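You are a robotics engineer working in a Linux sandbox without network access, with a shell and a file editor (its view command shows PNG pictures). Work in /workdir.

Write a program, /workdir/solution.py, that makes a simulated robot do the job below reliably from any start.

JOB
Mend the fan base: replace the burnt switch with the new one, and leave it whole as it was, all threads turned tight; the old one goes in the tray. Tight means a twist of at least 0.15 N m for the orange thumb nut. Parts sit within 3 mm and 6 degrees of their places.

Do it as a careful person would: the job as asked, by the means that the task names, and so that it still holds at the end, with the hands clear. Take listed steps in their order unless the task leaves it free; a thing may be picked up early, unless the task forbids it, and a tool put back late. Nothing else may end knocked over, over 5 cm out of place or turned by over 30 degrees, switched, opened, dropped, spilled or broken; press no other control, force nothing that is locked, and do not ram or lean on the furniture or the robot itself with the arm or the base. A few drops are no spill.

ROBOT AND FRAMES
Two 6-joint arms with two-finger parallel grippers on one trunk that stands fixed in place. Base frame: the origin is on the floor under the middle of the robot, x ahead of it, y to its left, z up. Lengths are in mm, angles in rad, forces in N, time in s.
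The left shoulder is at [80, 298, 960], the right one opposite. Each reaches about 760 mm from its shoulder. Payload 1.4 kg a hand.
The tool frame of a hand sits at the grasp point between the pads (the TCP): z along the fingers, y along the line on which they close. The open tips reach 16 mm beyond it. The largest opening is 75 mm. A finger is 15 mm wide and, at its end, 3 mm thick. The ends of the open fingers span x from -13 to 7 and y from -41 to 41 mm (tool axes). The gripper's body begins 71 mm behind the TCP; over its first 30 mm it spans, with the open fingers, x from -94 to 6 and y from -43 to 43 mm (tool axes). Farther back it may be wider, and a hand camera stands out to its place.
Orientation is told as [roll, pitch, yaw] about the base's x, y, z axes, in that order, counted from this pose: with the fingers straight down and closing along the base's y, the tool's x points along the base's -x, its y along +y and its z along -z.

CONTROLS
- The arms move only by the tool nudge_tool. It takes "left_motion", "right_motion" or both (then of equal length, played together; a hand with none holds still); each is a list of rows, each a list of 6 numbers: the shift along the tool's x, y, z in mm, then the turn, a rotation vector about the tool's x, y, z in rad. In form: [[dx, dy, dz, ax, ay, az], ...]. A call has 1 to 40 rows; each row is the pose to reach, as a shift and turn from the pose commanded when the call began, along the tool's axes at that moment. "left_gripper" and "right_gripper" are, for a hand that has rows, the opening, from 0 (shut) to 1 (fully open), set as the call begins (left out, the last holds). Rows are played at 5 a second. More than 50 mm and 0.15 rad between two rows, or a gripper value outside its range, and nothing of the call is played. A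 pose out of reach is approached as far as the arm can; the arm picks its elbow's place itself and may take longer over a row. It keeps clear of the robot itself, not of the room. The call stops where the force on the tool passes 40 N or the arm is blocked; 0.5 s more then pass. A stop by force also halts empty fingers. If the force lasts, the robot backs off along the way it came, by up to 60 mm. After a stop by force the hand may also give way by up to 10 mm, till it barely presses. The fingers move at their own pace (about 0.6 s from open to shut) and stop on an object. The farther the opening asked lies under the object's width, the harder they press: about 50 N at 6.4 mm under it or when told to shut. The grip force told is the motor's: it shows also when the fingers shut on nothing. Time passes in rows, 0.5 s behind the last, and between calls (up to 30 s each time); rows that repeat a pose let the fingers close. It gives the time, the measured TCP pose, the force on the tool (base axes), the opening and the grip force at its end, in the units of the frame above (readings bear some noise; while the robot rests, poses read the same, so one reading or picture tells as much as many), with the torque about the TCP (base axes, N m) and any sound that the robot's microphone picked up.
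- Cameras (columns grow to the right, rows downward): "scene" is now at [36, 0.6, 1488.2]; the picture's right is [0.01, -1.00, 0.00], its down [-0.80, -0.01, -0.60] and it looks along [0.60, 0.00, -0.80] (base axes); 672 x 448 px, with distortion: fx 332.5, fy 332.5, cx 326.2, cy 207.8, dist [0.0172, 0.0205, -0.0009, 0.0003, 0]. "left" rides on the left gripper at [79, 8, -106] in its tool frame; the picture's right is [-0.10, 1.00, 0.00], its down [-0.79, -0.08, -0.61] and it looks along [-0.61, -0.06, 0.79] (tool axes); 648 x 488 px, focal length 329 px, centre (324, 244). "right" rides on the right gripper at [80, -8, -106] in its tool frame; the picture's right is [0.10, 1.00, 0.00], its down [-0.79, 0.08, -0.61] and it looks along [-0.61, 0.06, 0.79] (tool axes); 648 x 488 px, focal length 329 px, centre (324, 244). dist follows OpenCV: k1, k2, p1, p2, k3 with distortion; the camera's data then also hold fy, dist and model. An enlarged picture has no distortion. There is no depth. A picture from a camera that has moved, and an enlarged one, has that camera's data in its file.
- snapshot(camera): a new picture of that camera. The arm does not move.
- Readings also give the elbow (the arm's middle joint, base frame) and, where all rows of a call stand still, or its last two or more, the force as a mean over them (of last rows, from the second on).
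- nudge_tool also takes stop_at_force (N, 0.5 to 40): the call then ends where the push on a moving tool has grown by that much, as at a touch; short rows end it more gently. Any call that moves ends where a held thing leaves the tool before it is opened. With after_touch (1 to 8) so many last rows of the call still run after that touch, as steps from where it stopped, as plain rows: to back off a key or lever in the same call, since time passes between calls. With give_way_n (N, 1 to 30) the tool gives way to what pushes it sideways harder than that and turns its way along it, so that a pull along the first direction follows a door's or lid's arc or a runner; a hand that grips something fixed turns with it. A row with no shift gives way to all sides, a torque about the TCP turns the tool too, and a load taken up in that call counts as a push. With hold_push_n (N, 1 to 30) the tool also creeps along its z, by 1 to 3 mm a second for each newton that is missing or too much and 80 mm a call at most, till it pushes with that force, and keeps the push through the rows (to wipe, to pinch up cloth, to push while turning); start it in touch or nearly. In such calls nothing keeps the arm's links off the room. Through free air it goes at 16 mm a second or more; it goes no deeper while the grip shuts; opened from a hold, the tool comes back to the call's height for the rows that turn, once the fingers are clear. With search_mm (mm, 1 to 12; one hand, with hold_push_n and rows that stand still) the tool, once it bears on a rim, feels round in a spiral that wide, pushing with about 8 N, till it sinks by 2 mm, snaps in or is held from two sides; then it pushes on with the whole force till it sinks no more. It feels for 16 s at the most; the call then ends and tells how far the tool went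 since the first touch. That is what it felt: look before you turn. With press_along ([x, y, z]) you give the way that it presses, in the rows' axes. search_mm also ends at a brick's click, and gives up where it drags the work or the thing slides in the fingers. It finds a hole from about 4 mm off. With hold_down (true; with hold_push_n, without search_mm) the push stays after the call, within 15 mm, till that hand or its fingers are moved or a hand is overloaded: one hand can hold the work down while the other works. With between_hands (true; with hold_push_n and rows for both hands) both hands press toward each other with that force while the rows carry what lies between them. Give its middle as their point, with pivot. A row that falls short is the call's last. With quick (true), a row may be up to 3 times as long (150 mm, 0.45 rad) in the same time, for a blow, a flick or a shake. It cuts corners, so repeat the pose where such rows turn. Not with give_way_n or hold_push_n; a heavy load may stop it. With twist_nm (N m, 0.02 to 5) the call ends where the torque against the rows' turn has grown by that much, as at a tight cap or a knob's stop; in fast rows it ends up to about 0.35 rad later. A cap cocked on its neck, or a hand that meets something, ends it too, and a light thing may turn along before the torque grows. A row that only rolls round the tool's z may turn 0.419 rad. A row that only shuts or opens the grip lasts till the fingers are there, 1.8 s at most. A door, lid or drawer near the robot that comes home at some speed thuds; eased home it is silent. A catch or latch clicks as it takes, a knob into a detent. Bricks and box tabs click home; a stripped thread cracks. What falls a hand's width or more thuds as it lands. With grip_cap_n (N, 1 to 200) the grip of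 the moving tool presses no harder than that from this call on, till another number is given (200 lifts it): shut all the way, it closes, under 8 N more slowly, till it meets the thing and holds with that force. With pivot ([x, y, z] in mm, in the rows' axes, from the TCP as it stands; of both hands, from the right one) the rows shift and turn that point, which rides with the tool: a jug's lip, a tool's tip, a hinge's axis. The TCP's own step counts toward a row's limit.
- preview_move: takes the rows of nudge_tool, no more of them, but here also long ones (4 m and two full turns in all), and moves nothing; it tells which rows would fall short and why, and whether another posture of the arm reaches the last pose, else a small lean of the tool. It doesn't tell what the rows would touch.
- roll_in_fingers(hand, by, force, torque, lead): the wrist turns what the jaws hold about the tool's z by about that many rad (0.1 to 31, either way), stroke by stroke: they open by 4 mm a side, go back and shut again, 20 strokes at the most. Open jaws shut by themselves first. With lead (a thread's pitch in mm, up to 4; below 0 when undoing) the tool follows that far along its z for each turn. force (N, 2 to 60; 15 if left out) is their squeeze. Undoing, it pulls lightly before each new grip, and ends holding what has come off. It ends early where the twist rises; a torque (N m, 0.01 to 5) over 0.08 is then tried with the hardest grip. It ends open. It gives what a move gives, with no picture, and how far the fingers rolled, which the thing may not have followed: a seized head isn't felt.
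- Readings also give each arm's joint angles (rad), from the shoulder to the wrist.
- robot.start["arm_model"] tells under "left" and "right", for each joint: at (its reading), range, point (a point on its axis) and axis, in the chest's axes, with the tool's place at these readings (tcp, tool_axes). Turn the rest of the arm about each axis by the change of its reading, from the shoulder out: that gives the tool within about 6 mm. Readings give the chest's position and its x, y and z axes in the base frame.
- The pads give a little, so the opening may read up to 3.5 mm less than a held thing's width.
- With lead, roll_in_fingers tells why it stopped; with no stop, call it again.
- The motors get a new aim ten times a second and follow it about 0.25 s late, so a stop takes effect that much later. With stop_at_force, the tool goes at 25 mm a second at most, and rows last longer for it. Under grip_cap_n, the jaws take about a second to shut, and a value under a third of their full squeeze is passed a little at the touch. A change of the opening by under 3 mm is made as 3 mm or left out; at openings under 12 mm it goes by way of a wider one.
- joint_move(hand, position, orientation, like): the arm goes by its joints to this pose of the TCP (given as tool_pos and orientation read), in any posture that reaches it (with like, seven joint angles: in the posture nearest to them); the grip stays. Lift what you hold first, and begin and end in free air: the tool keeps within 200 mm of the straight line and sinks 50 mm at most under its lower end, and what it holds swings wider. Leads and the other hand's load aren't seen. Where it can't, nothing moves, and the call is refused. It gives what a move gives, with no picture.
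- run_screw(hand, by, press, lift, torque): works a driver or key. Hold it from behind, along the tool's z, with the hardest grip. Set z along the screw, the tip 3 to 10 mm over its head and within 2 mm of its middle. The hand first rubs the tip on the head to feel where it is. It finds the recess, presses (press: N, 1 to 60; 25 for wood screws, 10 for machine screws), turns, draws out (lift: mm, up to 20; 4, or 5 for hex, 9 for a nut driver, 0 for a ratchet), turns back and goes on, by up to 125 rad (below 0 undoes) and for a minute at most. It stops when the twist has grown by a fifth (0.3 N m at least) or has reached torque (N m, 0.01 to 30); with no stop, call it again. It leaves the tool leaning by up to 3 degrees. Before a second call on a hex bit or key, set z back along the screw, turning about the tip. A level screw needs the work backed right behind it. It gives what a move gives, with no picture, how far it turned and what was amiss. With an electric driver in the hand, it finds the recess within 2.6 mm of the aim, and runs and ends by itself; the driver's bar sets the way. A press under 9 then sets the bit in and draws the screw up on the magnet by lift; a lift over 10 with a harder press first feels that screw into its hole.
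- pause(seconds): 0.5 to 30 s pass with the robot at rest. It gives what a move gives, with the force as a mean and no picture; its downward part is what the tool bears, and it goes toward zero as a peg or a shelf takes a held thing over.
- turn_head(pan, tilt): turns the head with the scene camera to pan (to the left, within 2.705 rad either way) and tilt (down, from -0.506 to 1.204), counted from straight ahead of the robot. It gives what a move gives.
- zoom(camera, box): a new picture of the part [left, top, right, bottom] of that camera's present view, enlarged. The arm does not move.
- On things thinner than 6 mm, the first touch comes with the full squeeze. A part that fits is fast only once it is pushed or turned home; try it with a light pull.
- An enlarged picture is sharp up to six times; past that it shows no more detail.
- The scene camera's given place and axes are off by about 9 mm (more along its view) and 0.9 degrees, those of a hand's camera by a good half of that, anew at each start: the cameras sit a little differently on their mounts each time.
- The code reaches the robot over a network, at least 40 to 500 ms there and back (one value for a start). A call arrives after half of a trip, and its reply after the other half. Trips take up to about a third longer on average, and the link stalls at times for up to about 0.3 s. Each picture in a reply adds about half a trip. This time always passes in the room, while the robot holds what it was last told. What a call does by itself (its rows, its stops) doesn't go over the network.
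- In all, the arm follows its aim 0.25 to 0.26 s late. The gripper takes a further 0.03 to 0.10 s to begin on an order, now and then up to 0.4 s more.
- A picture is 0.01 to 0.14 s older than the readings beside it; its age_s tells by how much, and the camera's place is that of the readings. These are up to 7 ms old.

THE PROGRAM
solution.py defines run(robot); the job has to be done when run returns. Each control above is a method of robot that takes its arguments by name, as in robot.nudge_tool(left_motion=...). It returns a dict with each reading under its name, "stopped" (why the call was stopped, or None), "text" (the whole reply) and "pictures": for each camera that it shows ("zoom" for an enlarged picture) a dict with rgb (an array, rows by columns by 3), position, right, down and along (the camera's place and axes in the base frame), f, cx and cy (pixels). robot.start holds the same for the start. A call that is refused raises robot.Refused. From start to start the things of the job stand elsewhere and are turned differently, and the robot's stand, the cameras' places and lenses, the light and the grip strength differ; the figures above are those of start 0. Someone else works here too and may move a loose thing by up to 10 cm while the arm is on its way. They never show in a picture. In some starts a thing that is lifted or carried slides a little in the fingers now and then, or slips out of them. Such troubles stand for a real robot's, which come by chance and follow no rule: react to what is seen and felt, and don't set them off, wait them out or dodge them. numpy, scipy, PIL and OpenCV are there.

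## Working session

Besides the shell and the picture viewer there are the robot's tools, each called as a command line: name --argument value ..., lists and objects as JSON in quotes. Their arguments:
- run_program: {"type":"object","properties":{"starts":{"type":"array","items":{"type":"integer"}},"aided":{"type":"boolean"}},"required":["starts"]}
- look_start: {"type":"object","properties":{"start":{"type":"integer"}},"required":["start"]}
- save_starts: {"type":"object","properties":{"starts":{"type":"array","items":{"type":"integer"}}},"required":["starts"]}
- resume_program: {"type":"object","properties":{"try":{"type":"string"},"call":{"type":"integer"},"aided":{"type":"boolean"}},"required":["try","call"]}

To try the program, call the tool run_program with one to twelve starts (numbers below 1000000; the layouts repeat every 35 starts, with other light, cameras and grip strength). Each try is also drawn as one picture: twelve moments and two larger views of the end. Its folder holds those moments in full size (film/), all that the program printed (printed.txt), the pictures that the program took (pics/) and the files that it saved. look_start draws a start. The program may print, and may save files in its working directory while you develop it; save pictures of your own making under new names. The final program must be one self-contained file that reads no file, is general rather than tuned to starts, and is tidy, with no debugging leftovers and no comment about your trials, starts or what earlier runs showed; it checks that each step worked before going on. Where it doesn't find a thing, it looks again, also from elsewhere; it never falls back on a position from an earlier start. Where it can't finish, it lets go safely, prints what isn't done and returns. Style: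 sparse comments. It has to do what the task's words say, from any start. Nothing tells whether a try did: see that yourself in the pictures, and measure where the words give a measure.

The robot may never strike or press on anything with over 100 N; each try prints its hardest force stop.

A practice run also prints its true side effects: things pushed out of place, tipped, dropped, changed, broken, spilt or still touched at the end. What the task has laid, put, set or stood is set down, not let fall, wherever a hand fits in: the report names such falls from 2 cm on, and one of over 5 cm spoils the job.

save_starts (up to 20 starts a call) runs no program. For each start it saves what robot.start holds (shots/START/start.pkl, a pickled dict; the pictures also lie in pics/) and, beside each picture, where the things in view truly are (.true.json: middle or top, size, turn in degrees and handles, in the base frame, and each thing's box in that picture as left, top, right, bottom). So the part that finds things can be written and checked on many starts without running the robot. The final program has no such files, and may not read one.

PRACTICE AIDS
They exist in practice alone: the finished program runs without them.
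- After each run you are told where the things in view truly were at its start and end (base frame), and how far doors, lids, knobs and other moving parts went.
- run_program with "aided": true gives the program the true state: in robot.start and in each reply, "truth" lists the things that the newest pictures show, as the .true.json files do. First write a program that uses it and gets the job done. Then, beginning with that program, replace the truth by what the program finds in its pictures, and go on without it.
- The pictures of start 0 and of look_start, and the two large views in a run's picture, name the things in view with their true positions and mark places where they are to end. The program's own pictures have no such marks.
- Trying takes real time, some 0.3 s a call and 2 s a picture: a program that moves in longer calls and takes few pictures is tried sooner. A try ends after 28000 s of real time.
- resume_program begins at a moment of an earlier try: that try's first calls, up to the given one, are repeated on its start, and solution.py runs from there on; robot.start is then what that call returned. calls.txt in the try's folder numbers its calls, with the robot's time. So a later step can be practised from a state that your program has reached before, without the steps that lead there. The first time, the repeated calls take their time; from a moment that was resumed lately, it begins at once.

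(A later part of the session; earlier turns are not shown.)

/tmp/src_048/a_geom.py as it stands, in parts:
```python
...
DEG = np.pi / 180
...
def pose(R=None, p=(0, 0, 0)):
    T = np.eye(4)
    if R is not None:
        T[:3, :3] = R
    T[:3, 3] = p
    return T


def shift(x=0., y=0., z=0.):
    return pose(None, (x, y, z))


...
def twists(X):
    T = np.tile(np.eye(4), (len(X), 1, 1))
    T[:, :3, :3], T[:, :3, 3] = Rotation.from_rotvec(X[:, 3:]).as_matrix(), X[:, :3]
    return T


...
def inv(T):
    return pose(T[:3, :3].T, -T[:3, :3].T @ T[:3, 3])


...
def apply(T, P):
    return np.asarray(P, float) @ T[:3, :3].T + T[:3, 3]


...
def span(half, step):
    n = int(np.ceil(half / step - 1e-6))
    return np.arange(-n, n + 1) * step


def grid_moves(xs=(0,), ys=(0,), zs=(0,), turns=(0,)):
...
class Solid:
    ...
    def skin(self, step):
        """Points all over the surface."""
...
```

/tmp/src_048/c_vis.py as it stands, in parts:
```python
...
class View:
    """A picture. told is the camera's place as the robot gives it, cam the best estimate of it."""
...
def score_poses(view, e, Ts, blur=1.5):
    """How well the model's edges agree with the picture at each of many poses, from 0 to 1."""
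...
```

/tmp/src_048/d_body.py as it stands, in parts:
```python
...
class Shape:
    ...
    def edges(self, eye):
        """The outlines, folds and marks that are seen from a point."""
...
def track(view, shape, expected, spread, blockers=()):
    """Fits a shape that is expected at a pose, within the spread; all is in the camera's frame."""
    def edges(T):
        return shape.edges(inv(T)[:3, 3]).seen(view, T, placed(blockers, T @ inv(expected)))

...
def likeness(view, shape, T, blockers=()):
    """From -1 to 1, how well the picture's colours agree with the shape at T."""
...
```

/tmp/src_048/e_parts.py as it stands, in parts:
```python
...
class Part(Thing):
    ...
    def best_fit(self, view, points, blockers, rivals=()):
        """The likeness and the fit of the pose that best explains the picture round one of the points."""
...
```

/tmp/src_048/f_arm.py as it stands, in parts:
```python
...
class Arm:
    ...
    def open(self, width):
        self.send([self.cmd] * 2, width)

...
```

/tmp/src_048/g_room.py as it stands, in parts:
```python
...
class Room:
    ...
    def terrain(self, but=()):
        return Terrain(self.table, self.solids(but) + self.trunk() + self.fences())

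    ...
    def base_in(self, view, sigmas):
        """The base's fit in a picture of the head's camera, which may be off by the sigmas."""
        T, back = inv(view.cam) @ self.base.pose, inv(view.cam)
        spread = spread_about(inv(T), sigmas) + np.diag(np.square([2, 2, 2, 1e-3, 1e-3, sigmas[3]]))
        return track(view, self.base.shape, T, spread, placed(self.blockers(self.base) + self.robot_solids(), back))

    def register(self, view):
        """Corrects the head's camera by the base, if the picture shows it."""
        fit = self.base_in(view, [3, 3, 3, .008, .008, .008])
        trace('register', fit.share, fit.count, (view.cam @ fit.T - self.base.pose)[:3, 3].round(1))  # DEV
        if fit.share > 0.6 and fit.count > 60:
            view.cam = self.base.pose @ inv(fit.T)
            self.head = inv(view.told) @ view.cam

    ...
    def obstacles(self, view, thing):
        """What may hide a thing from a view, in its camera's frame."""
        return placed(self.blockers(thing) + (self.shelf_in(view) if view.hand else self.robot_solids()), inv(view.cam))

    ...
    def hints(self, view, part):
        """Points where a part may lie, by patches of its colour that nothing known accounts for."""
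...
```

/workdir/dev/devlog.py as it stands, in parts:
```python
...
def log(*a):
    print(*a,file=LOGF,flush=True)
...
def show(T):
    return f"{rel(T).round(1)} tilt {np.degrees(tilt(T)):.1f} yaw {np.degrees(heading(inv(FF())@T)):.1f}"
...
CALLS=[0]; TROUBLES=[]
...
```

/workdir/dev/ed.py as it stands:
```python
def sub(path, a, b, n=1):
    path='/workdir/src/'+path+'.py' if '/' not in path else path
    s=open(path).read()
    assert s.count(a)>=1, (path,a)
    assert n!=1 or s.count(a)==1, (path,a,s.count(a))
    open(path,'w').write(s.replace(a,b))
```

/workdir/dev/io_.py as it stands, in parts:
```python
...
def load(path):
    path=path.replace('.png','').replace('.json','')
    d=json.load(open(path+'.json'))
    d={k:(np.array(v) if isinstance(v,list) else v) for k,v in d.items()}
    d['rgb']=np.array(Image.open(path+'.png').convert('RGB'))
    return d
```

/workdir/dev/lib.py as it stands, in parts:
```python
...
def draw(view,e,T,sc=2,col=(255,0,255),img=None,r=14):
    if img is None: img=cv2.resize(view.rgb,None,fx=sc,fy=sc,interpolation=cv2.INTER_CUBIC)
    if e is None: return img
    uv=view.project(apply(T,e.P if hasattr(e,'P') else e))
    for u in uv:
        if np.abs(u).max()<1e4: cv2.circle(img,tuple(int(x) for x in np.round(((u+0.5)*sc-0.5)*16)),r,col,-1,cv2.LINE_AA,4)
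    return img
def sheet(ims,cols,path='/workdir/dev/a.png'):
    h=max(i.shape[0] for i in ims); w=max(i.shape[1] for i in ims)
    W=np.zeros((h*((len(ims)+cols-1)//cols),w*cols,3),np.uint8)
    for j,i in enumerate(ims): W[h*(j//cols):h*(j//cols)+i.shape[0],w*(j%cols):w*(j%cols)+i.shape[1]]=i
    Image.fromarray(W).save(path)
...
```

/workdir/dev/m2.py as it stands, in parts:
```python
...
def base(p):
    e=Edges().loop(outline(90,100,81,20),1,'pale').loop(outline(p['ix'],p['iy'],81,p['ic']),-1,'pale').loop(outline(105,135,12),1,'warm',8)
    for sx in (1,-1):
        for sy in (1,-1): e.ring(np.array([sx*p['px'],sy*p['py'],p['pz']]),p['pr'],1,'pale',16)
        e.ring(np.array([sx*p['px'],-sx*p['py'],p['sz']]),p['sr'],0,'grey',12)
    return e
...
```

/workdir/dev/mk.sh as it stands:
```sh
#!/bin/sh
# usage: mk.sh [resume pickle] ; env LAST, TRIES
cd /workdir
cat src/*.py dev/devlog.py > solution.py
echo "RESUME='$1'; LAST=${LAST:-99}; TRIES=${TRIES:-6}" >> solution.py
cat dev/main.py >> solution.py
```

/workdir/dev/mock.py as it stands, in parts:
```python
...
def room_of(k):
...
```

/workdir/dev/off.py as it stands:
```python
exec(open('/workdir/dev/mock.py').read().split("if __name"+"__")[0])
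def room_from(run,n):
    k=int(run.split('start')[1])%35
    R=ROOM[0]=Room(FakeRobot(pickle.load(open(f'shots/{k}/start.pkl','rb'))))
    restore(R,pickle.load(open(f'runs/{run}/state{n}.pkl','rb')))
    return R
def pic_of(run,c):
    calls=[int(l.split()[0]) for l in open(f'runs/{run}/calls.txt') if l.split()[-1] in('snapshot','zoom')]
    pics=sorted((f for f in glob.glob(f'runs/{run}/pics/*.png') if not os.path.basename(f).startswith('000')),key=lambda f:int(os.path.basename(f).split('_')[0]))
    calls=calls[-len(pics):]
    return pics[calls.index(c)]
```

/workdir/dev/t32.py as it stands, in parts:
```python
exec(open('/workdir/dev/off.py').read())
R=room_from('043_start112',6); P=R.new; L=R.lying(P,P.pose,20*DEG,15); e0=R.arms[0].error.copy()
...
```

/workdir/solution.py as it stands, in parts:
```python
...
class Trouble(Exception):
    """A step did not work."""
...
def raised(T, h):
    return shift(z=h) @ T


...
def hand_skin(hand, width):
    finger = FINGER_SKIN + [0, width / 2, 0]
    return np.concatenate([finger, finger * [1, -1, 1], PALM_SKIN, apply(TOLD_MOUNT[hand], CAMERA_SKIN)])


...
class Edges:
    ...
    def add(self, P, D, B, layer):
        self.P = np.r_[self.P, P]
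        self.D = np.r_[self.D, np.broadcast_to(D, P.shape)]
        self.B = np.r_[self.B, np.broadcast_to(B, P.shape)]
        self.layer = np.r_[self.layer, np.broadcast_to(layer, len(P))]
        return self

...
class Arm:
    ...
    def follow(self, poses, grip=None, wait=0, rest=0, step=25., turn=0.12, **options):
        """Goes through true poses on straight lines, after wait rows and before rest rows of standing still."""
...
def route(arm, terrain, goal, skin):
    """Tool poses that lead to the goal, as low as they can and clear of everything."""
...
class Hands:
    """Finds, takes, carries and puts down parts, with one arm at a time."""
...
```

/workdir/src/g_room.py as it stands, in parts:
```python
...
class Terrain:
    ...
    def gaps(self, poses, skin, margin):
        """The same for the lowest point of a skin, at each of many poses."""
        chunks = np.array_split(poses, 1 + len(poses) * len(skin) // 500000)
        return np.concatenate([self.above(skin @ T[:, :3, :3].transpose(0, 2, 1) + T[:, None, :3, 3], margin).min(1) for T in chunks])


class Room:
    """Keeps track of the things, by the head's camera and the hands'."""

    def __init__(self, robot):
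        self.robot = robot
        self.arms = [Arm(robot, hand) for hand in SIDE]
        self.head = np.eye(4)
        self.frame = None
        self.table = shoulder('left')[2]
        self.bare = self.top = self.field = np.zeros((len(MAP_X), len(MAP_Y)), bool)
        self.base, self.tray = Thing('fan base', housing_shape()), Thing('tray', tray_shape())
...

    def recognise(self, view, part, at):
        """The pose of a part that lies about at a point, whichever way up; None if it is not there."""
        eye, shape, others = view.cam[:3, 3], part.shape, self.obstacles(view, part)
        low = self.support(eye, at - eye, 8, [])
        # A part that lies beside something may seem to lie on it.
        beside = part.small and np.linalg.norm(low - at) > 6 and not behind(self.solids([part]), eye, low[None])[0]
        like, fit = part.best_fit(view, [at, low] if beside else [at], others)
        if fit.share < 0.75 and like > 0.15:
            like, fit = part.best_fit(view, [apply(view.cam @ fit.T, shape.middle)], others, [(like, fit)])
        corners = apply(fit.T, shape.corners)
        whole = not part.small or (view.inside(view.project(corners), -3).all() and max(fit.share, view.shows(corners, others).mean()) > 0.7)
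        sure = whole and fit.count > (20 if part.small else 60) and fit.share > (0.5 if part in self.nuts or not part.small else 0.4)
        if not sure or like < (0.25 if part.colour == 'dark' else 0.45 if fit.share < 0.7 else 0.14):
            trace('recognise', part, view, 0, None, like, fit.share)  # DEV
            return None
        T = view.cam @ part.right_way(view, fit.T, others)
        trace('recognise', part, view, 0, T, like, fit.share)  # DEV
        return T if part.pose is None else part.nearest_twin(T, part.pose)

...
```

```bash
cd /workdir && cat dev/mock.py dev/main.py; cat dev/devlog.py | cut -c1-220
```

```text
exec(open('/workdir/dev/lib.py').read())
import time,io,os
src=open('/workdir/dev/devlog.py').read().replace("open('log.txt','w')","io.StringIO()")
exec(src)
DRAW=False
VERB=len(sys.argv)>1 and sys.argv[1]=='v'
notes=[]
def trace(kind,*a):
    if kind=='plan':
        plan,cost,arm,G,w,op=a; T=plan.part.pose@G; var='' if np.abs(plan.part.grips-G).max((1,2)).min()<1e-6 and op==plan.part.opening(w) else 'V'
        notes.append(f"{plan.part.name.split()[0][:4]}:{arm.hand[0]}{var}{np.degrees(np.arcsin(-T[2,0])):.0f}({cost:.1f})")
    elif kind=='place': notes.append(f">{rel(a[1])[0]:.0f},{rel(a[1])[1]:.0f}"+('' if a[2] else '*'))
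    elif kind=='trouble': notes.append(f'!!{a[0]}')
    elif kind=='tight spot': notes.append(f'~{a[0][2,3]-a[1][2,3]:.0f}')
def send(s,commands,grip=None,**o):
    s.resting=False; s.cmd=s.reading=commands[-1]; s.rowsum=getattr(s,'rowsum',0)+len(commands)
    if grip is not None: s.width=grip
Arm.send=send
def sink(s,T,depth,push,**k):
    p=next(p for p in ROOM[0].parts if p.arm is s); s.force=np.array([0,0,push+.1]); s.heard='snap'
    d=8 if depth==30 else min(depth,max((s.pose@p.in_hand)[2,3]-p.home[2,3],0))
    s.follow([raised(s.pose,-d)]); return s.pose
Arm.sink=sink
Arm.feel_in=lambda s:None
Arm.relax=lambda s,*a:None
def orient(s,arm,view=None): arm.fixed_at=arm.pose; return True
Hands.orient=orient
def _loc(s,arm,p,w): s.room.note_seat(p); p.lost=False; return True
Hands.locate=_loc
Hands.measure=lambda s,*a:True
Hands.observe_from_above=lambda s,*a:True
def grasp(s,arm,part,width): arm.width=width
Hands.check_grip=grasp
Arm.pull=lambda s,f: f>10 or any(n.turns>5.5 and n.lost for n in ROOM[0].nuts)
Hands.locate_tray=lambda s,a:np.eye(4)
Repair.tighten=lambda s,*a:True
_turn=Repair.turn
def turn(s,nut,arm,stroke,f,**k):
    m=_turn(s,nut,arm,stroke,f,**k); return m[:-1] if k and nut.turns<0 else m
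Repair.turn=turn
_sf=stroke_for
def stroke_for(room,nut):
    a,st=_sf(room,nut); notes.append(f"{nut.name[:3]}:{a.hand[0]}{np.degrees(np.arcsin(-st[0][2,0])):.0f}/{8*(len(st)-1)}"); return a,st
def truth_of(k):
    tr={}
    for f in glob.glob(f'shots/{k}/pics/*.true.json'):
        d=json.load(open(f)); d=d if isinstance(d,list) else d.get('things',d)
        for t in d: tr[t['name']]=t
    return tr
def room_of(k):
    R=ROOM[0]=Room(FakeRobot(pickle.load(open(f'shots/{k}/start.pkl','rb'))))
    tr=truth_of(k); c=tr['black base cover']; F=pose(rz((c['yaw']+90)*DEG),c['centre'][:2]+[740])
    like=k if k<12 else 5 if c['yaw']<-100 else 0
    restore(R,pickle.load(open(f'runs/016_start{like}/state1.pkl','rb')))
    E=F@inv(R.base.pose); new=E@R.new.pose
    P=np.dstack(np.meshgrid(MAP_X,MAP_Y,[740.],indexing='ij')).reshape(len(MAP_X),-1,3)
    if k<12:
        back=cells(apply(inv(E),P)); R.bare,R.top=R.bare[back],R.top[back]
        for t in [R.tray,R.leaflet]+R.clutter: t.pose=E@t.pose
    else:
        Q=apply(inv(F),P); R.top=(Q[...,0]>-232)&(Q[...,0]<440)&(Q[...,1]>-590)&(Q[...,1]<610)&(P[...,0]>195)
        R.clutter=[]; R.add_clutter(block(26,55,0,11.5,(-109,-240)).at(F)); R.add_clutter(block(300,100,0,100,(50,-695)).at(F))
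        R.tray.pose=pose(rz(tr['tray']['yaw']*DEG),tr['tray']['centre'][:2]+[740])
        lf=tr.get('leaflet'); R.leaflet.pose=pose(rz((lf['yaw']+90)*DEG),lf['centre'][:2]+[740]) if lf else F@shift(240)
        sw=tr['new switch']; new=pose(rz(sw['yaw']*DEG)@rx(np.pi/2*(1 if k%2 else -1))); new[:3,3]=sw['centre']-new[:3,:3]@R.new.shape.middle
        R.bare=R.top&~(np.abs(Q[...,0]-100)<50)*(np.abs(Q[...,1])<110)|R.top&(np.abs(Q[...,1])>110)
    R.field=R.top; R.set_base(F); R.bare=R.bare&~footprint(R.fences())
    if k in(3,6): new[:3,3]=tr['new switch']['centre']-new[:3,:3]@R.new.shape.middle
    if k==6: new=shift(*tr['new switch']['centre'])@pose(rz(109*DEG)@ry(-.3)@rx(np.pi/2*np.sign(new[2,1])))@shift(*-R.new.shape.middle)
    if k in(5,7): new[:3,3]=(tr['new switch']['centre'] if k==5 else [597,115,748.2])-new[:3,:3]@R.new.shape.middle
    R.new.pose=new
    for p in all_parts(R): p.turns=0.; p.reserved=[]
    for A in R.arms:
        A.error[:]=0; A.cmd=A.reading=forward(A.hand,Q_REST); A.resting=True; A.trim=np.zeros(6)
    return R
if __name__=='__main__':
  for k in [int(x) for x in sys.argv[1:] if x.isdigit()] or range(35):
    R=room_of(k)
    if R is None: continue
    J=Repair(R); notes.clear(); t0=time.time()
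    J.search=lambda p:setattr(p,'lost',False); R.survey=lambda:None
    try:
        for step in J.steps(): J.insist(*step[1:],tries=5)
    except Trouble as e: notes.append(f'FAILED {e}')
    print(k,R.base.pose[:2,3].round(),' '.join(dict.fromkeys(notes)),f'{time.time()-t0:.0f}s')
def run(robot):
    robot=Counted(robot); t0=time.process_time()
    R=ROOM[0]=Room(robot); J=Repair(R); first=0; truth_frame(robot)
    if RESUME:
        d=pickle.load(open(RESUME,'rb')); restore(R,d); resync_all(R); first=d['step']
    try:
        for k,(name,*step) in enumerate(J.steps()):
            if k<first: continue
            if k>=LAST: break
            log('=====',k,name)
            J.insist(*step,tries=TRIES)
            checkpoint(k+1)
        J.insist(J.withdraw,J.set_aside,tries=3)
        print('done',CALLS[0],'troubles',TROUBLES)
    except Exception as e:
        log(traceback.format_exc()); print('failed',k,CALLS[0],repr(e),TROUBLES)
    log('cpu',time.process_time()-t0)
def wrap(a): return (a + np.pi) % (2 * np.pi) - np.pi
def tilt(T): return np.arccos(np.clip(T[2, 2], -1, 1))
HALF_TURN = pose(rz(np.pi))


import pickle, time, os, traceback
np.set_printoptions(precision=2,suppress=True,linewidth=220)
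LOGF=open('log.txt','w')
ROOM=[None]
def log(*a):
    print(*a,file=LOGF,flush=True)
def FF():
    return np.eye(4) if ROOM[0] is None or ROOM[0].base.pose is None else ROOM[0].base.pose
def rel(T):
    return (inv(FF())@T)[:3,3]
def show(T):
    return f"{rel(T).round(1)} tilt {np.degrees(tilt(T)):.1f} yaw {np.degrees(heading(inv(FF())@T)):.1f}"
def tw(T):
    x=untwist(T); return f"{x[:3].round(1)} {np.degrees(x[3:]).round(1)}"
def overlay(tag,view,shape,T):
    if not DRAW: return
    im=np.ascontiguousarray(view.rgb[...,::-1]).copy()
    e=shape.edges(inv(T)[:3,3]).seen(view,T)
    for u in view.project(apply(T,e.P)):
        if np.abs(u).max()<1e4: cv2.circle(im,tuple(int(x) for x in np.round(u*16)),14,(255,0,255),-1,cv2.LINE_AA,4)
    os.makedirs('ov',exist_ok=True); cv2.imwrite(f'ov/{CALLS[0]:04d}_{tag}.jpg',im)
DRAW=True
CALLS=[0]; TROUBLES=[]
def trace(kind,*a):
    c=f'{CALLS[0]:4d}'
    if kind=='send':
        arm,n,grip,opt=a; r=arm.reply
        extra={k:v for k,v in r.items() if not k.startswith(('left_','right_','chest','head p','truth','text','pictures')) and k!='t' and v is not None and 'joints allow' not in k}
        opt={k:v for k,v in opt.items() if 'gripper' not in k}
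        log(f"{c} {r['t']:.0f} {arm.hand[0]} n{n}",'' if grip is None else f'g{grip:.0f}',rel(arm.pose).round(1),'lag',(arm.reading[:3,3]-arm.cmd[:3,3]).round(1),np.degrees(rotvec(arm.reading[:3,:3]@arm.cmd[:3,:3].T)).ro
    elif kind=='sight':
        arm,view,fit,exp,shape=a
        tool=arm.true_of(view.reading); new=tool@arm.mount@exp@inv(fit.T)@inv(arm.mount)
        name=next((t.name for t in [ROOM[0].base,ROOM[0].tray]+ROOM[0].parts if t.shape is shape),'?')
        log(c,'  sight',name,round(fit.share,2),fit.count,'change',(new[:3,3]-tool[:3,3]).round(1),np.degrees(rotvec(new[:3,:3]@tool[:3,:3].T)).round(2))
        if fit.count: overlay('sight',view,shape,fit.T)
    elif kind=='measure':
        part,view,fit=a
        log(c,'  measure',part.name,round(fit.share,2),fit.count,'change',tw(part.arm.mount@fit.T@inv(part.in_hand)),true_of(part,view.cam@fit.T)); overlay('measure',view,part.shape,fit.T)
    elif kind=='above':
        part,view,fit=a
        log(c,'  above',part.name,round(fit.share,2),fit.count,show(view.cam@fit.T),'was',show(part.arm.pose@part.in_hand),true_of(part,view.cam@fit.T)); overlay('above',view,part.shape,fit.T)
    elif kind=='hole': log(c,'    hole',round(a[1],2),round(float(a[2]),2))
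    elif kind=='matches': log(c,'    likeness',round(a[2],2))
    elif kind=='mount': log(c,'mount',a[0].hand,a[1][:3,3],round(a[2],2))
    elif kind=='search':
        log(c,'search',a[0].name,round(a[1],2),'' if a[2] is None else show(a[2]))
        if a[2] is not None: overlay('search',a[3],a[0].shape,inv(a[3].cam)@a[2])
    elif kind=='recognise':
        part,view,score,T,like,share=a
        log(c,'recognise',part.name,round(like,2),round(share,2),'' if T is None else show(T)+true_of(part,T))
        if T is not None: overlay('rec',view,part.shape,inv(view.cam)@T)
    elif kind=='plan':
        plan,cost,arm,G,w,op=a; T=plan.part.pose@G
        log(c,'PLAN',plan.part.name,'from',show(plan.part.pose),arm.hand,'width',w,op,'roll',round(np.degrees(T[2,1])),'lean',round(np.degrees(np.arcsin(-T[2,0]))),'cost',round(cost,2),'stops' if plan.stops is not None e
    elif kind=='trouble': log(c,'TROUBLE',a[0]); TROUBLES.append(CALLS[0])
    elif kind=='checkpoint': checkpoint(*a)
    else: log(c,kind.upper(),*[show(x) if isinstance(x,np.ndarray) and x.shape==(4,4) else x for x in a])
TRUTH=[None]; TF=[None]
TNAME={'near':'orange thumb nut','far':'orange thumb nut','cover':'cover','battery':'carrier','burnt':'burnt','new':'new switch'}
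def truth_frame(robot):
    for t in robot.start.get('truth') or []:
        if t['name']=='black base cover': TF[0]=pose(rz((t['yaw']+90)*DEG),t['centre'][:2]+[740])
def true_of(part,T):
    if TRUTH[0] is None or TF[0] is None: return ''
    mine=apply(inv(FF())@T,part.shape.middle)
    c=[(apply(inv(TF[0]),t['centre']),t) for t in TRUTH[0] if TNAME[part.name.split()[0]] in t['name'] and 'centre' in t]
    if not c: return ''
    p,t=min(c,key=lambda x:np.linalg.norm(x[0]-mine))
    return f" TRUE {p.round(1)} t{t.get('tilt')} err {(mine-p).round(1)}"
class Counted:
    def __init__(s,robot): s._r=robot
    def __getattr__(s,k):
        v=getattr(s._r,k)
        if k in('start','Refused'): return v
        def f(*a,**kw):
            r=v(*a,**kw); CALLS[0]+=1
            if 'truth' in r and k in('snapshot','zoom'): TRUTH[0]=r['truth']
            return r
        return f
PK=('pose','home','in_hand','as_gripped','width','seated','lost','turns','doubt')
def all_parts(R): return R.parts
def dump(R):
    return dict(calls=CALLS[0],head=R.head,table=R.table,bare=np.packbits(R.bare),top=np.packbits(R.top),field=np.packbits(R.field),tf=TF[0],things=[t.pose for t in (R.base,R.tray,R.leaflet)],
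        clutter=[t.solids[0].corners for t in R.clutter],frame={k:v for k,v in R.frame.__dict__.items() if k in('f','c','h','w','told','cam','white','warmth')},
        parts=[dict({k:getattr(p,k,None) for k in PK},arm=p.arm and p.arm.hand,reserved=[s.corners for s in p.reserved]) for p in all_parts(R)],
        arms=[{k:v for k,v in A.__dict__.items() if k not in('robot','reply','frame')} for A in R.arms],
        frames=[{k:v for k,v in A.frame.__dict__.items() if k in('f','c','h','w','told','cam','white','warmth')} for A in R.arms])
def bare_view(d):
    v=View.__new__(View); v.white=150; v.warmth=.03; v.__dict__.update(d); return v
def restore(R,d):
    TF[0]=d.get('tf'); CALLS[0]=d['calls']; R.head,R.table=d['head'],d['table']; n=R.bare.size
    R.bare,R.top,R.field=(np.unpackbits(d.get(k,d['top']))[:n].reshape(R.bare.shape)>0 for k in('bare','top','field'))
    for t,T in zip((R.base,R.tray,R.leaflet),d['things']): t.pose=T
    for c in d['clutter']: R.add_clutter(Solid(c))
    if len(d['parts'])==8: d['parts']=d['parts'][:3]+d['parts'][5:]
    R.frame=bare_view(d['frame'])
    for A,s,f in zip(R.arms,d['arms'],d['frames']): A.__dict__.update(s); A.frame=bare_view(f)
    for p,s in zip(all_parts(R),d['parts']):
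        p.__dict__.update({k:v for k,v in s.items() if v is not None or k not in('turns','doubt')}); p.arm=next((A for A in R.arms if A.hand==s['arm']),None); p.reserved=[Solid(c) for c in s['reserved']]
def resync_all(R):
    for A in R.arms: A.take(R.robot.start); A.resync()
def checkpoint(step):
    log('CHECKPOINT',step,'call',CALLS[0]); pickle.dump(dict(dump(ROOM[0]),step=step),open(f'state{step}.pkl','wb'))
```

```bash
cd /workdir && cat dev/lib.py | head -60; cat dev/ed.py; sed -n '/^def grid_moves/,/^$/p;/^def raised/,/^$/p;/^def span/,/^$/p;/^def twists/,/^$/p;/^def spread_about/,/^$/p;/^def levelled/,/^$/p;/def skin/,/^$/p' src/a_geom.py src/b_kin.py; cat runs/049_start208/pics/232_zoom.json
```

```text
import sys,glob,json,pickle; sys.path.insert(0,'/workdir/dev')
for _f in sorted(glob.glob('/workdir/src/*.py')): exec(compile(open(_f).read(),_f,'exec'))
from io_ import load
from PIL import Image
np.set_printoptions(precision=2,suppress=True,linewidth=200)
def trace(*a,**k): pass
def log(*a): print(*a)
def draw(view,e,T,sc=2,col=(255,0,255),img=None,r=14):
    if img is None: img=cv2.resize(view.rgb,None,fx=sc,fy=sc,interpolation=cv2.INTER_CUBIC)
    if e is None: return img
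    uv=view.project(apply(T,e.P if hasattr(e,'P') else e))
    for u in uv:
        if np.abs(u).max()<1e4: cv2.circle(img,tuple(int(x) for x in np.round(((u+0.5)*sc-0.5)*16)),r,col,-1,cv2.LINE_AA,4)
    return img
def sheet(ims,cols,path='/workdir/dev/a.png'):
    h=max(i.shape[0] for i in ims); w=max(i.shape[1] for i in ims)
    W=np.zeros((h*((len(ims)+cols-1)//cols),w*cols,3),np.uint8)
    for j,i in enumerate(ims): W[h*(j//cols):h*(j//cols)+i.shape[0],w*(j%cols):w*(j%cols)+i.shape[1]]=i
    Image.fromarray(W).save(path)
def ortho(view,T,z,box,sc=5):
    """plane z of the model frame; picture: up = +x, left = +y"""
    x0,x1,y0,y1=box
    ys=y1-(np.arange(int((y1-y0)*sc))+.5)/sc; xs=x1-(np.arange(int((x1-x0)*sc))+.5)/sc
    Y,X=np.meshgrid(ys,xs); uv=view.project(apply(T,np.dstack([X,Y,0*X+z]))).astype(np.float32)
    im=cv2.remap(view.rgb,uv[...,0],uv[...,1],cv2.INTER_CUBIC)
    st=10
    for x in range(int(np.ceil(x0/st))*st,int(x1)+1,st):
        for y in range(int(np.ceil(y0/st))*st,int(y1)+1,st):
            cv2.circle(im,(int((y1-y)*sc),int((x1-x)*sc)),2 if (x or y) else 4,(0,255,255),-1)
    return im
def ba(views,Ts,model,par,free,reaches,group=None,fix=False,prior=0.02,verbose=True):
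    """model(par)->Edges, blockers ; Ts model->camera; views of one group share a pose change"""
    Ts=[T.copy() for T in Ts]; par=dict(par); model=frozen(model)
    grp=list(range(len(views))) if group is None else group
    n=max(grp)+1; nf=len(free)
    for reach in reaches:
        e,B=model(par)
        K=[v.shows(apply(T,e.P),placed(B,T)) for v,T in zip(views,Ts)]
        M=[match_edges(v,e.only(k),T,reach*min(max(1,v.f/329/1.5),3)) if k.sum() else None for v,T,k in zip(views,Ts,K)]
        for it in range(3):
            e=model(par)[0]; es=[model({**par,k:par[k]+1e-3})[0] for k in free]
            H=np.zeros((6*n+nf,)*2); g=np.zeros(6*n+nf); allr=[]
            for i,(v,T,k,m) in enumerate(zip(views,Ts,K,M)):
                if m is None: allr.append([0]); continue
                q,nn,w=m
                f=lambda P,TT:((v.project(apply(TT,P[k]))-q)*nn).sum(1)
                r=f(e.P,T); J=[]
                for j in range(6):
                    x=np.zeros(6); x[j]=1e-3 if j<3 else 1e-5
                    J.append((f(e.P,T@twist(x))-r)/x[j])
                for e2 in es: J.append((f(e2.P,T)-r)/1e-3 if len(e2.P)==len(e.P) else 0*r)
                J=np.array(J).T
                ww=w/(1+(r/max(0.4,reach/4)/max(1,v.f/329/2))**2)**2
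                idx=np.r_[6*grp[i]:6*grp[i]+6,6*n:6*n+nf]
                H[np.ix_(idx,idx)]+=J.T@(J*ww[:,None]); g[idx]+=J.T@(ww*r); allr.append(r[w>0])
            H+=np.diag(np.r_[np.tile([1e9 if fix else 1e-2]*3+[1e13 if fix else 100]*3,n),[prior]*nf])
            x=-np.linalg.solve(H,g)
            Ts=[T@twist(x[6*grp[i]:6*grp[i]+6]) for i,T in enumerate(Ts)]
            for k,dx in zip(free,x[6*n:]): par[k]+=dx
    if verbose:
def sub(path, a, b, n=1):
    path='/workdir/src/'+path+'.py' if '/' not in path else path
    s=open(path).read()
    assert s.count(a)>=1, (path,a)
    assert n!=1 or s.count(a)==1, (path,a,s.count(a))
    open(path,'w').write(s.replace(a,b))
def twists(X):
    T = np.tile(np.eye(4), (len(X), 1, 1))
    T[:, :3, :3], T[:, :3, 3] = Rotation.from_rotvec(X[:, 3:]).as_matrix(), X[:, :3]
    return T

def spread_about(frame, sigmas):
    """The covariance of a twist whose parts are independent in the given frame."""
    A = adjoint(frame) * sigmas
    return A @ A.T

def levelled(T):
    return pose(rz(heading(T)), T[:3, 3])

def raised(T, h):
    return shift(z=h) @ T

def span(half, step):
    n = int(np.ceil(half / step - 1e-6))
    return np.arange(-n, n + 1) * step

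def grid_moves(xs=(0,), ys=(0,), zs=(0,), turns=(0,)):
    g = np.array(np.meshgrid(xs, ys, zs, turns, indexing='ij'), float).reshape(4, -1)
    M = np.tile(np.eye(4), (g.shape[1], 1, 1))
    M[:, :3, 3] = g[:3].T
    M[:, 0, 0] = M[:, 1, 1] = np.cos(g[3])
    M[:, 1, 0], M[:, 0, 1] = np.sin(g[3]), -np.sin(g[3])
    return M

    def skin(self, step):
        """Points all over the surface."""
        pts = [self.corners]
        for a, b, c in self.corners[ConvexHull(self.corners).simplices]:
            n = int(np.ceil(max(np.linalg.norm(b - a), np.linalg.norm(c - a), np.linalg.norm(c - b)) / step))
            i, j = np.triu_indices(n + 1)
            pts.append(a + np.outer(i / n, b - a) + np.outer(1 - j / n, c - a))
        pts = np.concatenate(pts)
        return pts[np.unique(np.round(pts / (0.7 * step)), axis=0, return_index=True)[1]]

{"position": [27.0, 53.2, 1500.0], "right": [0.5896, -0.8077, 0.0], "down": [-0.5712, -0.4169, -0.707], "along": [0.5711, 0.4169, -0.7072], "f": 819.0, "cx": 306.6, "cy": 41.9, "age_s": 0.033}
```

```bash
cd /workdir && python - <<'P'
exec(open('/workdir/dev/ed.py').read())
sub('g_room','''.min(1) for T in chunks])

''','''.min(1) for T in chunks])

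    def settle(self, poses, underside):
        """Lets a flat thing sink and tip onto what is under it, from each of many poses."""
        axes = np.r_[np.zeros((1, 3)), grid_moves(turns=np.arange(12) * 30 * DEG)[:, :3, 0]]
        for angle in (12, 12, 6, 6, 3, 2):
            tipped = poses[:, None] @ twists(np.c_[0 * axes, angle * DEG * axes])
            gaps = self.gaps(tipped.reshape(-1, 4, 4), underside, 4).reshape(len(poses), -1)
            poses = tipped[np.arange(len(poses)), gaps.argmax(1)]
        poses[:, 2, 3] -= gaps.max(1)
        return poses

''')
sub('g_room','''    def recognise(self, view, part, at):''','''    def leaning_fits(self, view, part, at, blockers):
        """The likenesses and fits of the likeliest poses in which a large part rests on other things near a point."""
        around = shift(*at) @ grid_moves(span(70, 10), span(70, 10), turns=np.arange(18) * 10 * DEG)
        underside = part.skin[part.skin[:, 2] < part.skin[:, 2].min() + 0.5]
        tries = inv(view.cam) @ self.terrain([part]).settle(around, underside)
        scores = score_poses(view, part.shape.rim, tries, round(3.5 * view.f / tries[0, 2, 3], 1))
        found = []
        for _ in range(4):
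            T = tries[scores.argmax()]
            fit = track(view, part.shape, T, np.diag(np.square([5, 5, 4, .05, .05, .06])), blockers)
            found.append((likeness(view, part.shape, fit.T, blockers), fit))
            scores[np.linalg.norm((tries - T)[:, :3] @ [60, 0, 0, 1], axis=1) < 15] = 0
        return found

    def recognise(self, view, part, at):''')
sub('g_room','''        like, fit = part.best_fit(view, [at, low] if beside else [at], others)
''','''        rivals = [] if part.small else self.leaning_fits(view, part, at, others)
        like, fit = part.best_fit(view, [at, low] if beside else [at], others, rivals)
''')
P
cat dev/io_.py
cat > dev/t33.py <<'P'
exec(open('/workdir/dev/off.py').read())
R=room_of(33)
D='runs/049_start208/pics/'
def V(n,e=None):
    d=json.load(open(D+n+'.json')); d['rgb']=np.array(Image.open(D+n+'.png').convert('RGB')); return View(d,e)
v=R.frame=V('231_scene'); R.head=np.eye(4)
for p,xy in zip(R.nuts,[(329,395),(519,356)]): p.seated=False; p.pose=shift(*xy,740)
R.cover.seated=False; R.cover.lost=True; R.cover.pose=shift(430,330,900)
fit=R.base_in(v,[8,8,8,.015,.015,.015]); print(fit.share,fit.count); v.cam=R.base.pose@inv(fit.T); R.head=inv(v.told)@v.cam
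R.register(v)
hs=R.hints(v,R.cover); print(hs)
ims=[]
for n,at in zip(['232_zoom','233_zoom'],hs):
    z=V(n,v); z.cam=z.told@R.head
    t0=time.time(); others=R.obstacles(z,R.cover)
    F=R.leaning_fits(z,R.cover,at,others); print('t',time.time()-t0)
    for l,f in F: print(round(l,2),round(f.share,2),f.count,apply(z.cam@f.T,R.cover.shape.middle),show(z.cam@f.T))
    l,f=R.cover.best_fit(z,[at],others); print('level',round(l,2),round(f.share,2),f.count,show(z.cam@f.T))
    T=R.recognise(z,R.cover,at); print(T)
    f=max(F,key=lambda p:p[0]+.9*p[1].share)[1]
    ims.append(draw(z,R.cover.shape.edges(inv(f.T)[:3,3]),f.T,sc=1.4))
sheet(ims,2)
P
python dev/t33.py
```

```text
import json, numpy as np
from PIL import Image
def load(path):
    path=path.replace('.png','').replace('.json','')
    d=json.load(open(path+'.json'))
    d={k:(np.array(v) if isinstance(v,list) else v) for k,v in d.items()}
    d['rgb']=np.array(Image.open(path+'.png').convert('RGB'))
    return d
0.5203094777562862 269
[array([393.  , 293.84, 812.06]), array([ 585.32, -430.  ,  810.1 ]), array([ 695.85, -430.  ,  800.08])]
t 3.8645753860473633
0.82 0.62 226 [409.72 315.33 820.98] [-20.3 156.5  64.7] tilt 28.5 yaw -0.0
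0.83 0.65 239 [413.25 319.41 813.58] [-16.6 160.5  57.4] tilt 28.8 yaw 0.1
0.82 0.64 234 [410.21 315.64 820.06] [-19.7 156.8  63.8] tilt 28.5 yaw 179.9
0.78 0.29 106 [410.38 313.32 821.15] [-18.4 156.1  64.2] tilt 23.3 yaw 86.1
level 0.72 0.3 107 [-14.2 151.9  40.8] tilt 10.2 yaw 93.2
[[  1.     0.    -0.01 413.42]
 [  0.     0.88   0.48 310.49]
 [  0.01  -0.48   0.88 797.37]
 [  0.     0.     0.     1.  ]]
t 2.7089927196502686
0.0 0.0 0 [ 515.32 -500.    862.5 ] [  85.3 -650.   104. ] tilt 0.0 yaw 0.0
0.0 0.0 0 [ 515.32 -500.    862.5 ] [  85.3 -650.   104. ] tilt 0.0 yaw 0.0
0.0 0.0 0 [ 515.32 -500.    862.5 ] [  85.3 -650.   104. ] tilt 0.0 yaw 0.0
0.0 0.0 0 [ 515.32 -500.    862.5 ] [  85.3 -650.   104. ] tilt 0.0 yaw 0.0
level 0.0 0.0 0 [ 153.6 -405.7  154.4] tilt 0.0 yaw 0.0
None
```

View /workdir/dev/a.png

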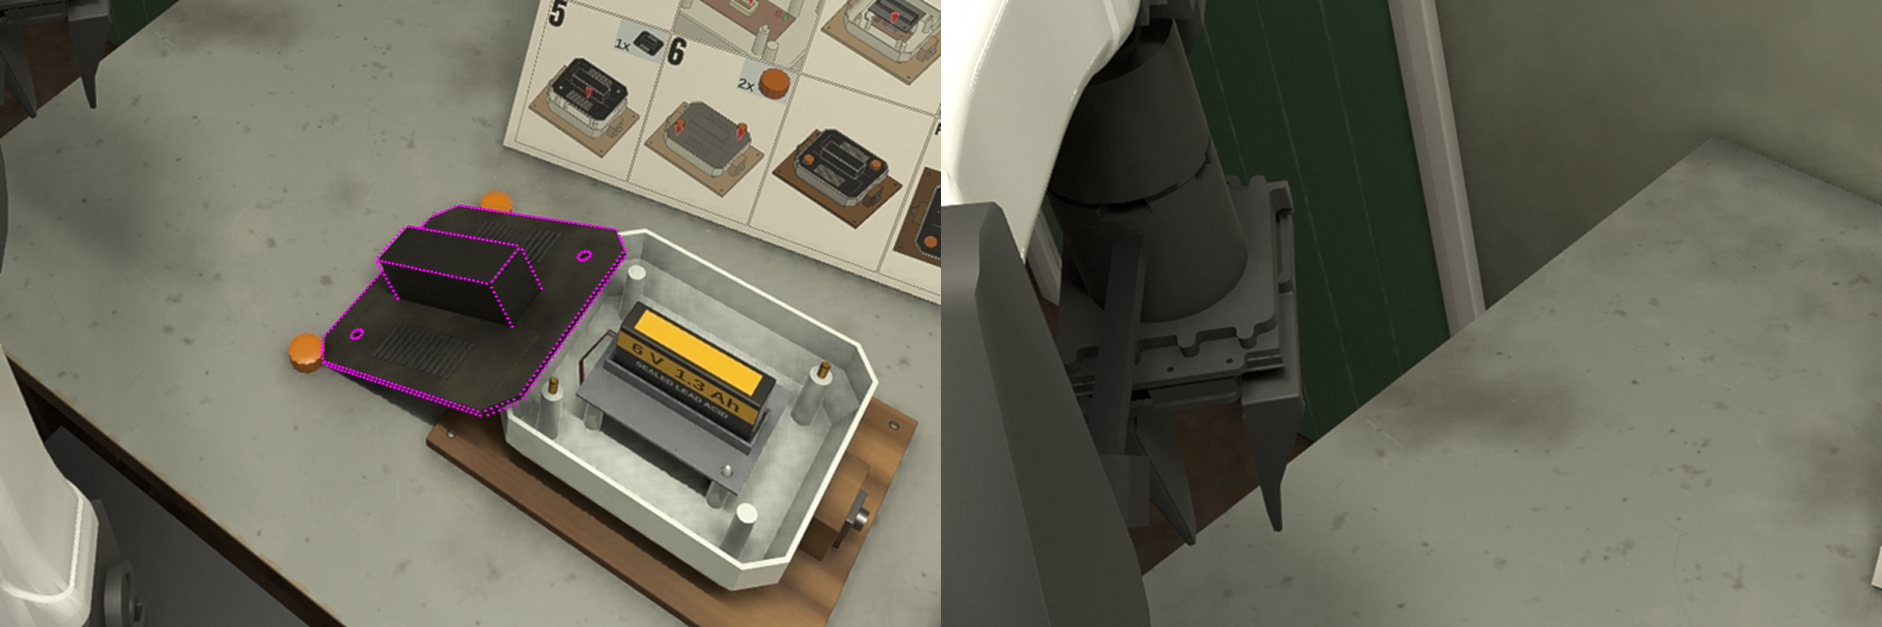

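```bash
cd /workdir && cat > dev/letgo.py <<'P'
_rng=np.random.default_rng(int(os.getcwd().split('start')[-1])+SEED)
_travel=Hands.travel; _done=set()
def _tr(s,arm,goal,opening=None):
    p=s.load(arm)
    if p and not p.small and p.name in WHAT and p.name not in _done:
        _done.add(p.name)
        skin=np.r_[hand_skin(arm.hand,arm.width),apply(p.in_hand,p.skin)]
        path=route(arm,s.room.terrain(),goal,skin)
        d=_rng.uniform(*WHAT[p.name])
        k=next((i for i,T in enumerate(path) if np.linalg.norm((T@p.in_hand-p.home)[:2,3])>d),len(path)-1)
        arm.follow(path[:k+1],rest=1,step=22,turn=0.14)
        log(CALLS[0],'LETGO',p.name,show(arm.pose@p.in_hand))
        arm.open(60); arm.follow([raised(arm.pose,50)],rest=1,step=8)
        raise Trouble('let go for the test')
    return _travel(s,arm,goal,opening)
Hands.travel=_tr
P
LAST=5 TRIES=5 sh dev/mk.sh && echo "SEED=0; WHAT={'cover':(25,170),'battery':(40,150)}" >> solution.py && cat dev/letgo.py >> solution.py && python -c "import ast;ast.parse(open('/workdir/solution.py').read())"
```

```text
(no output)
```

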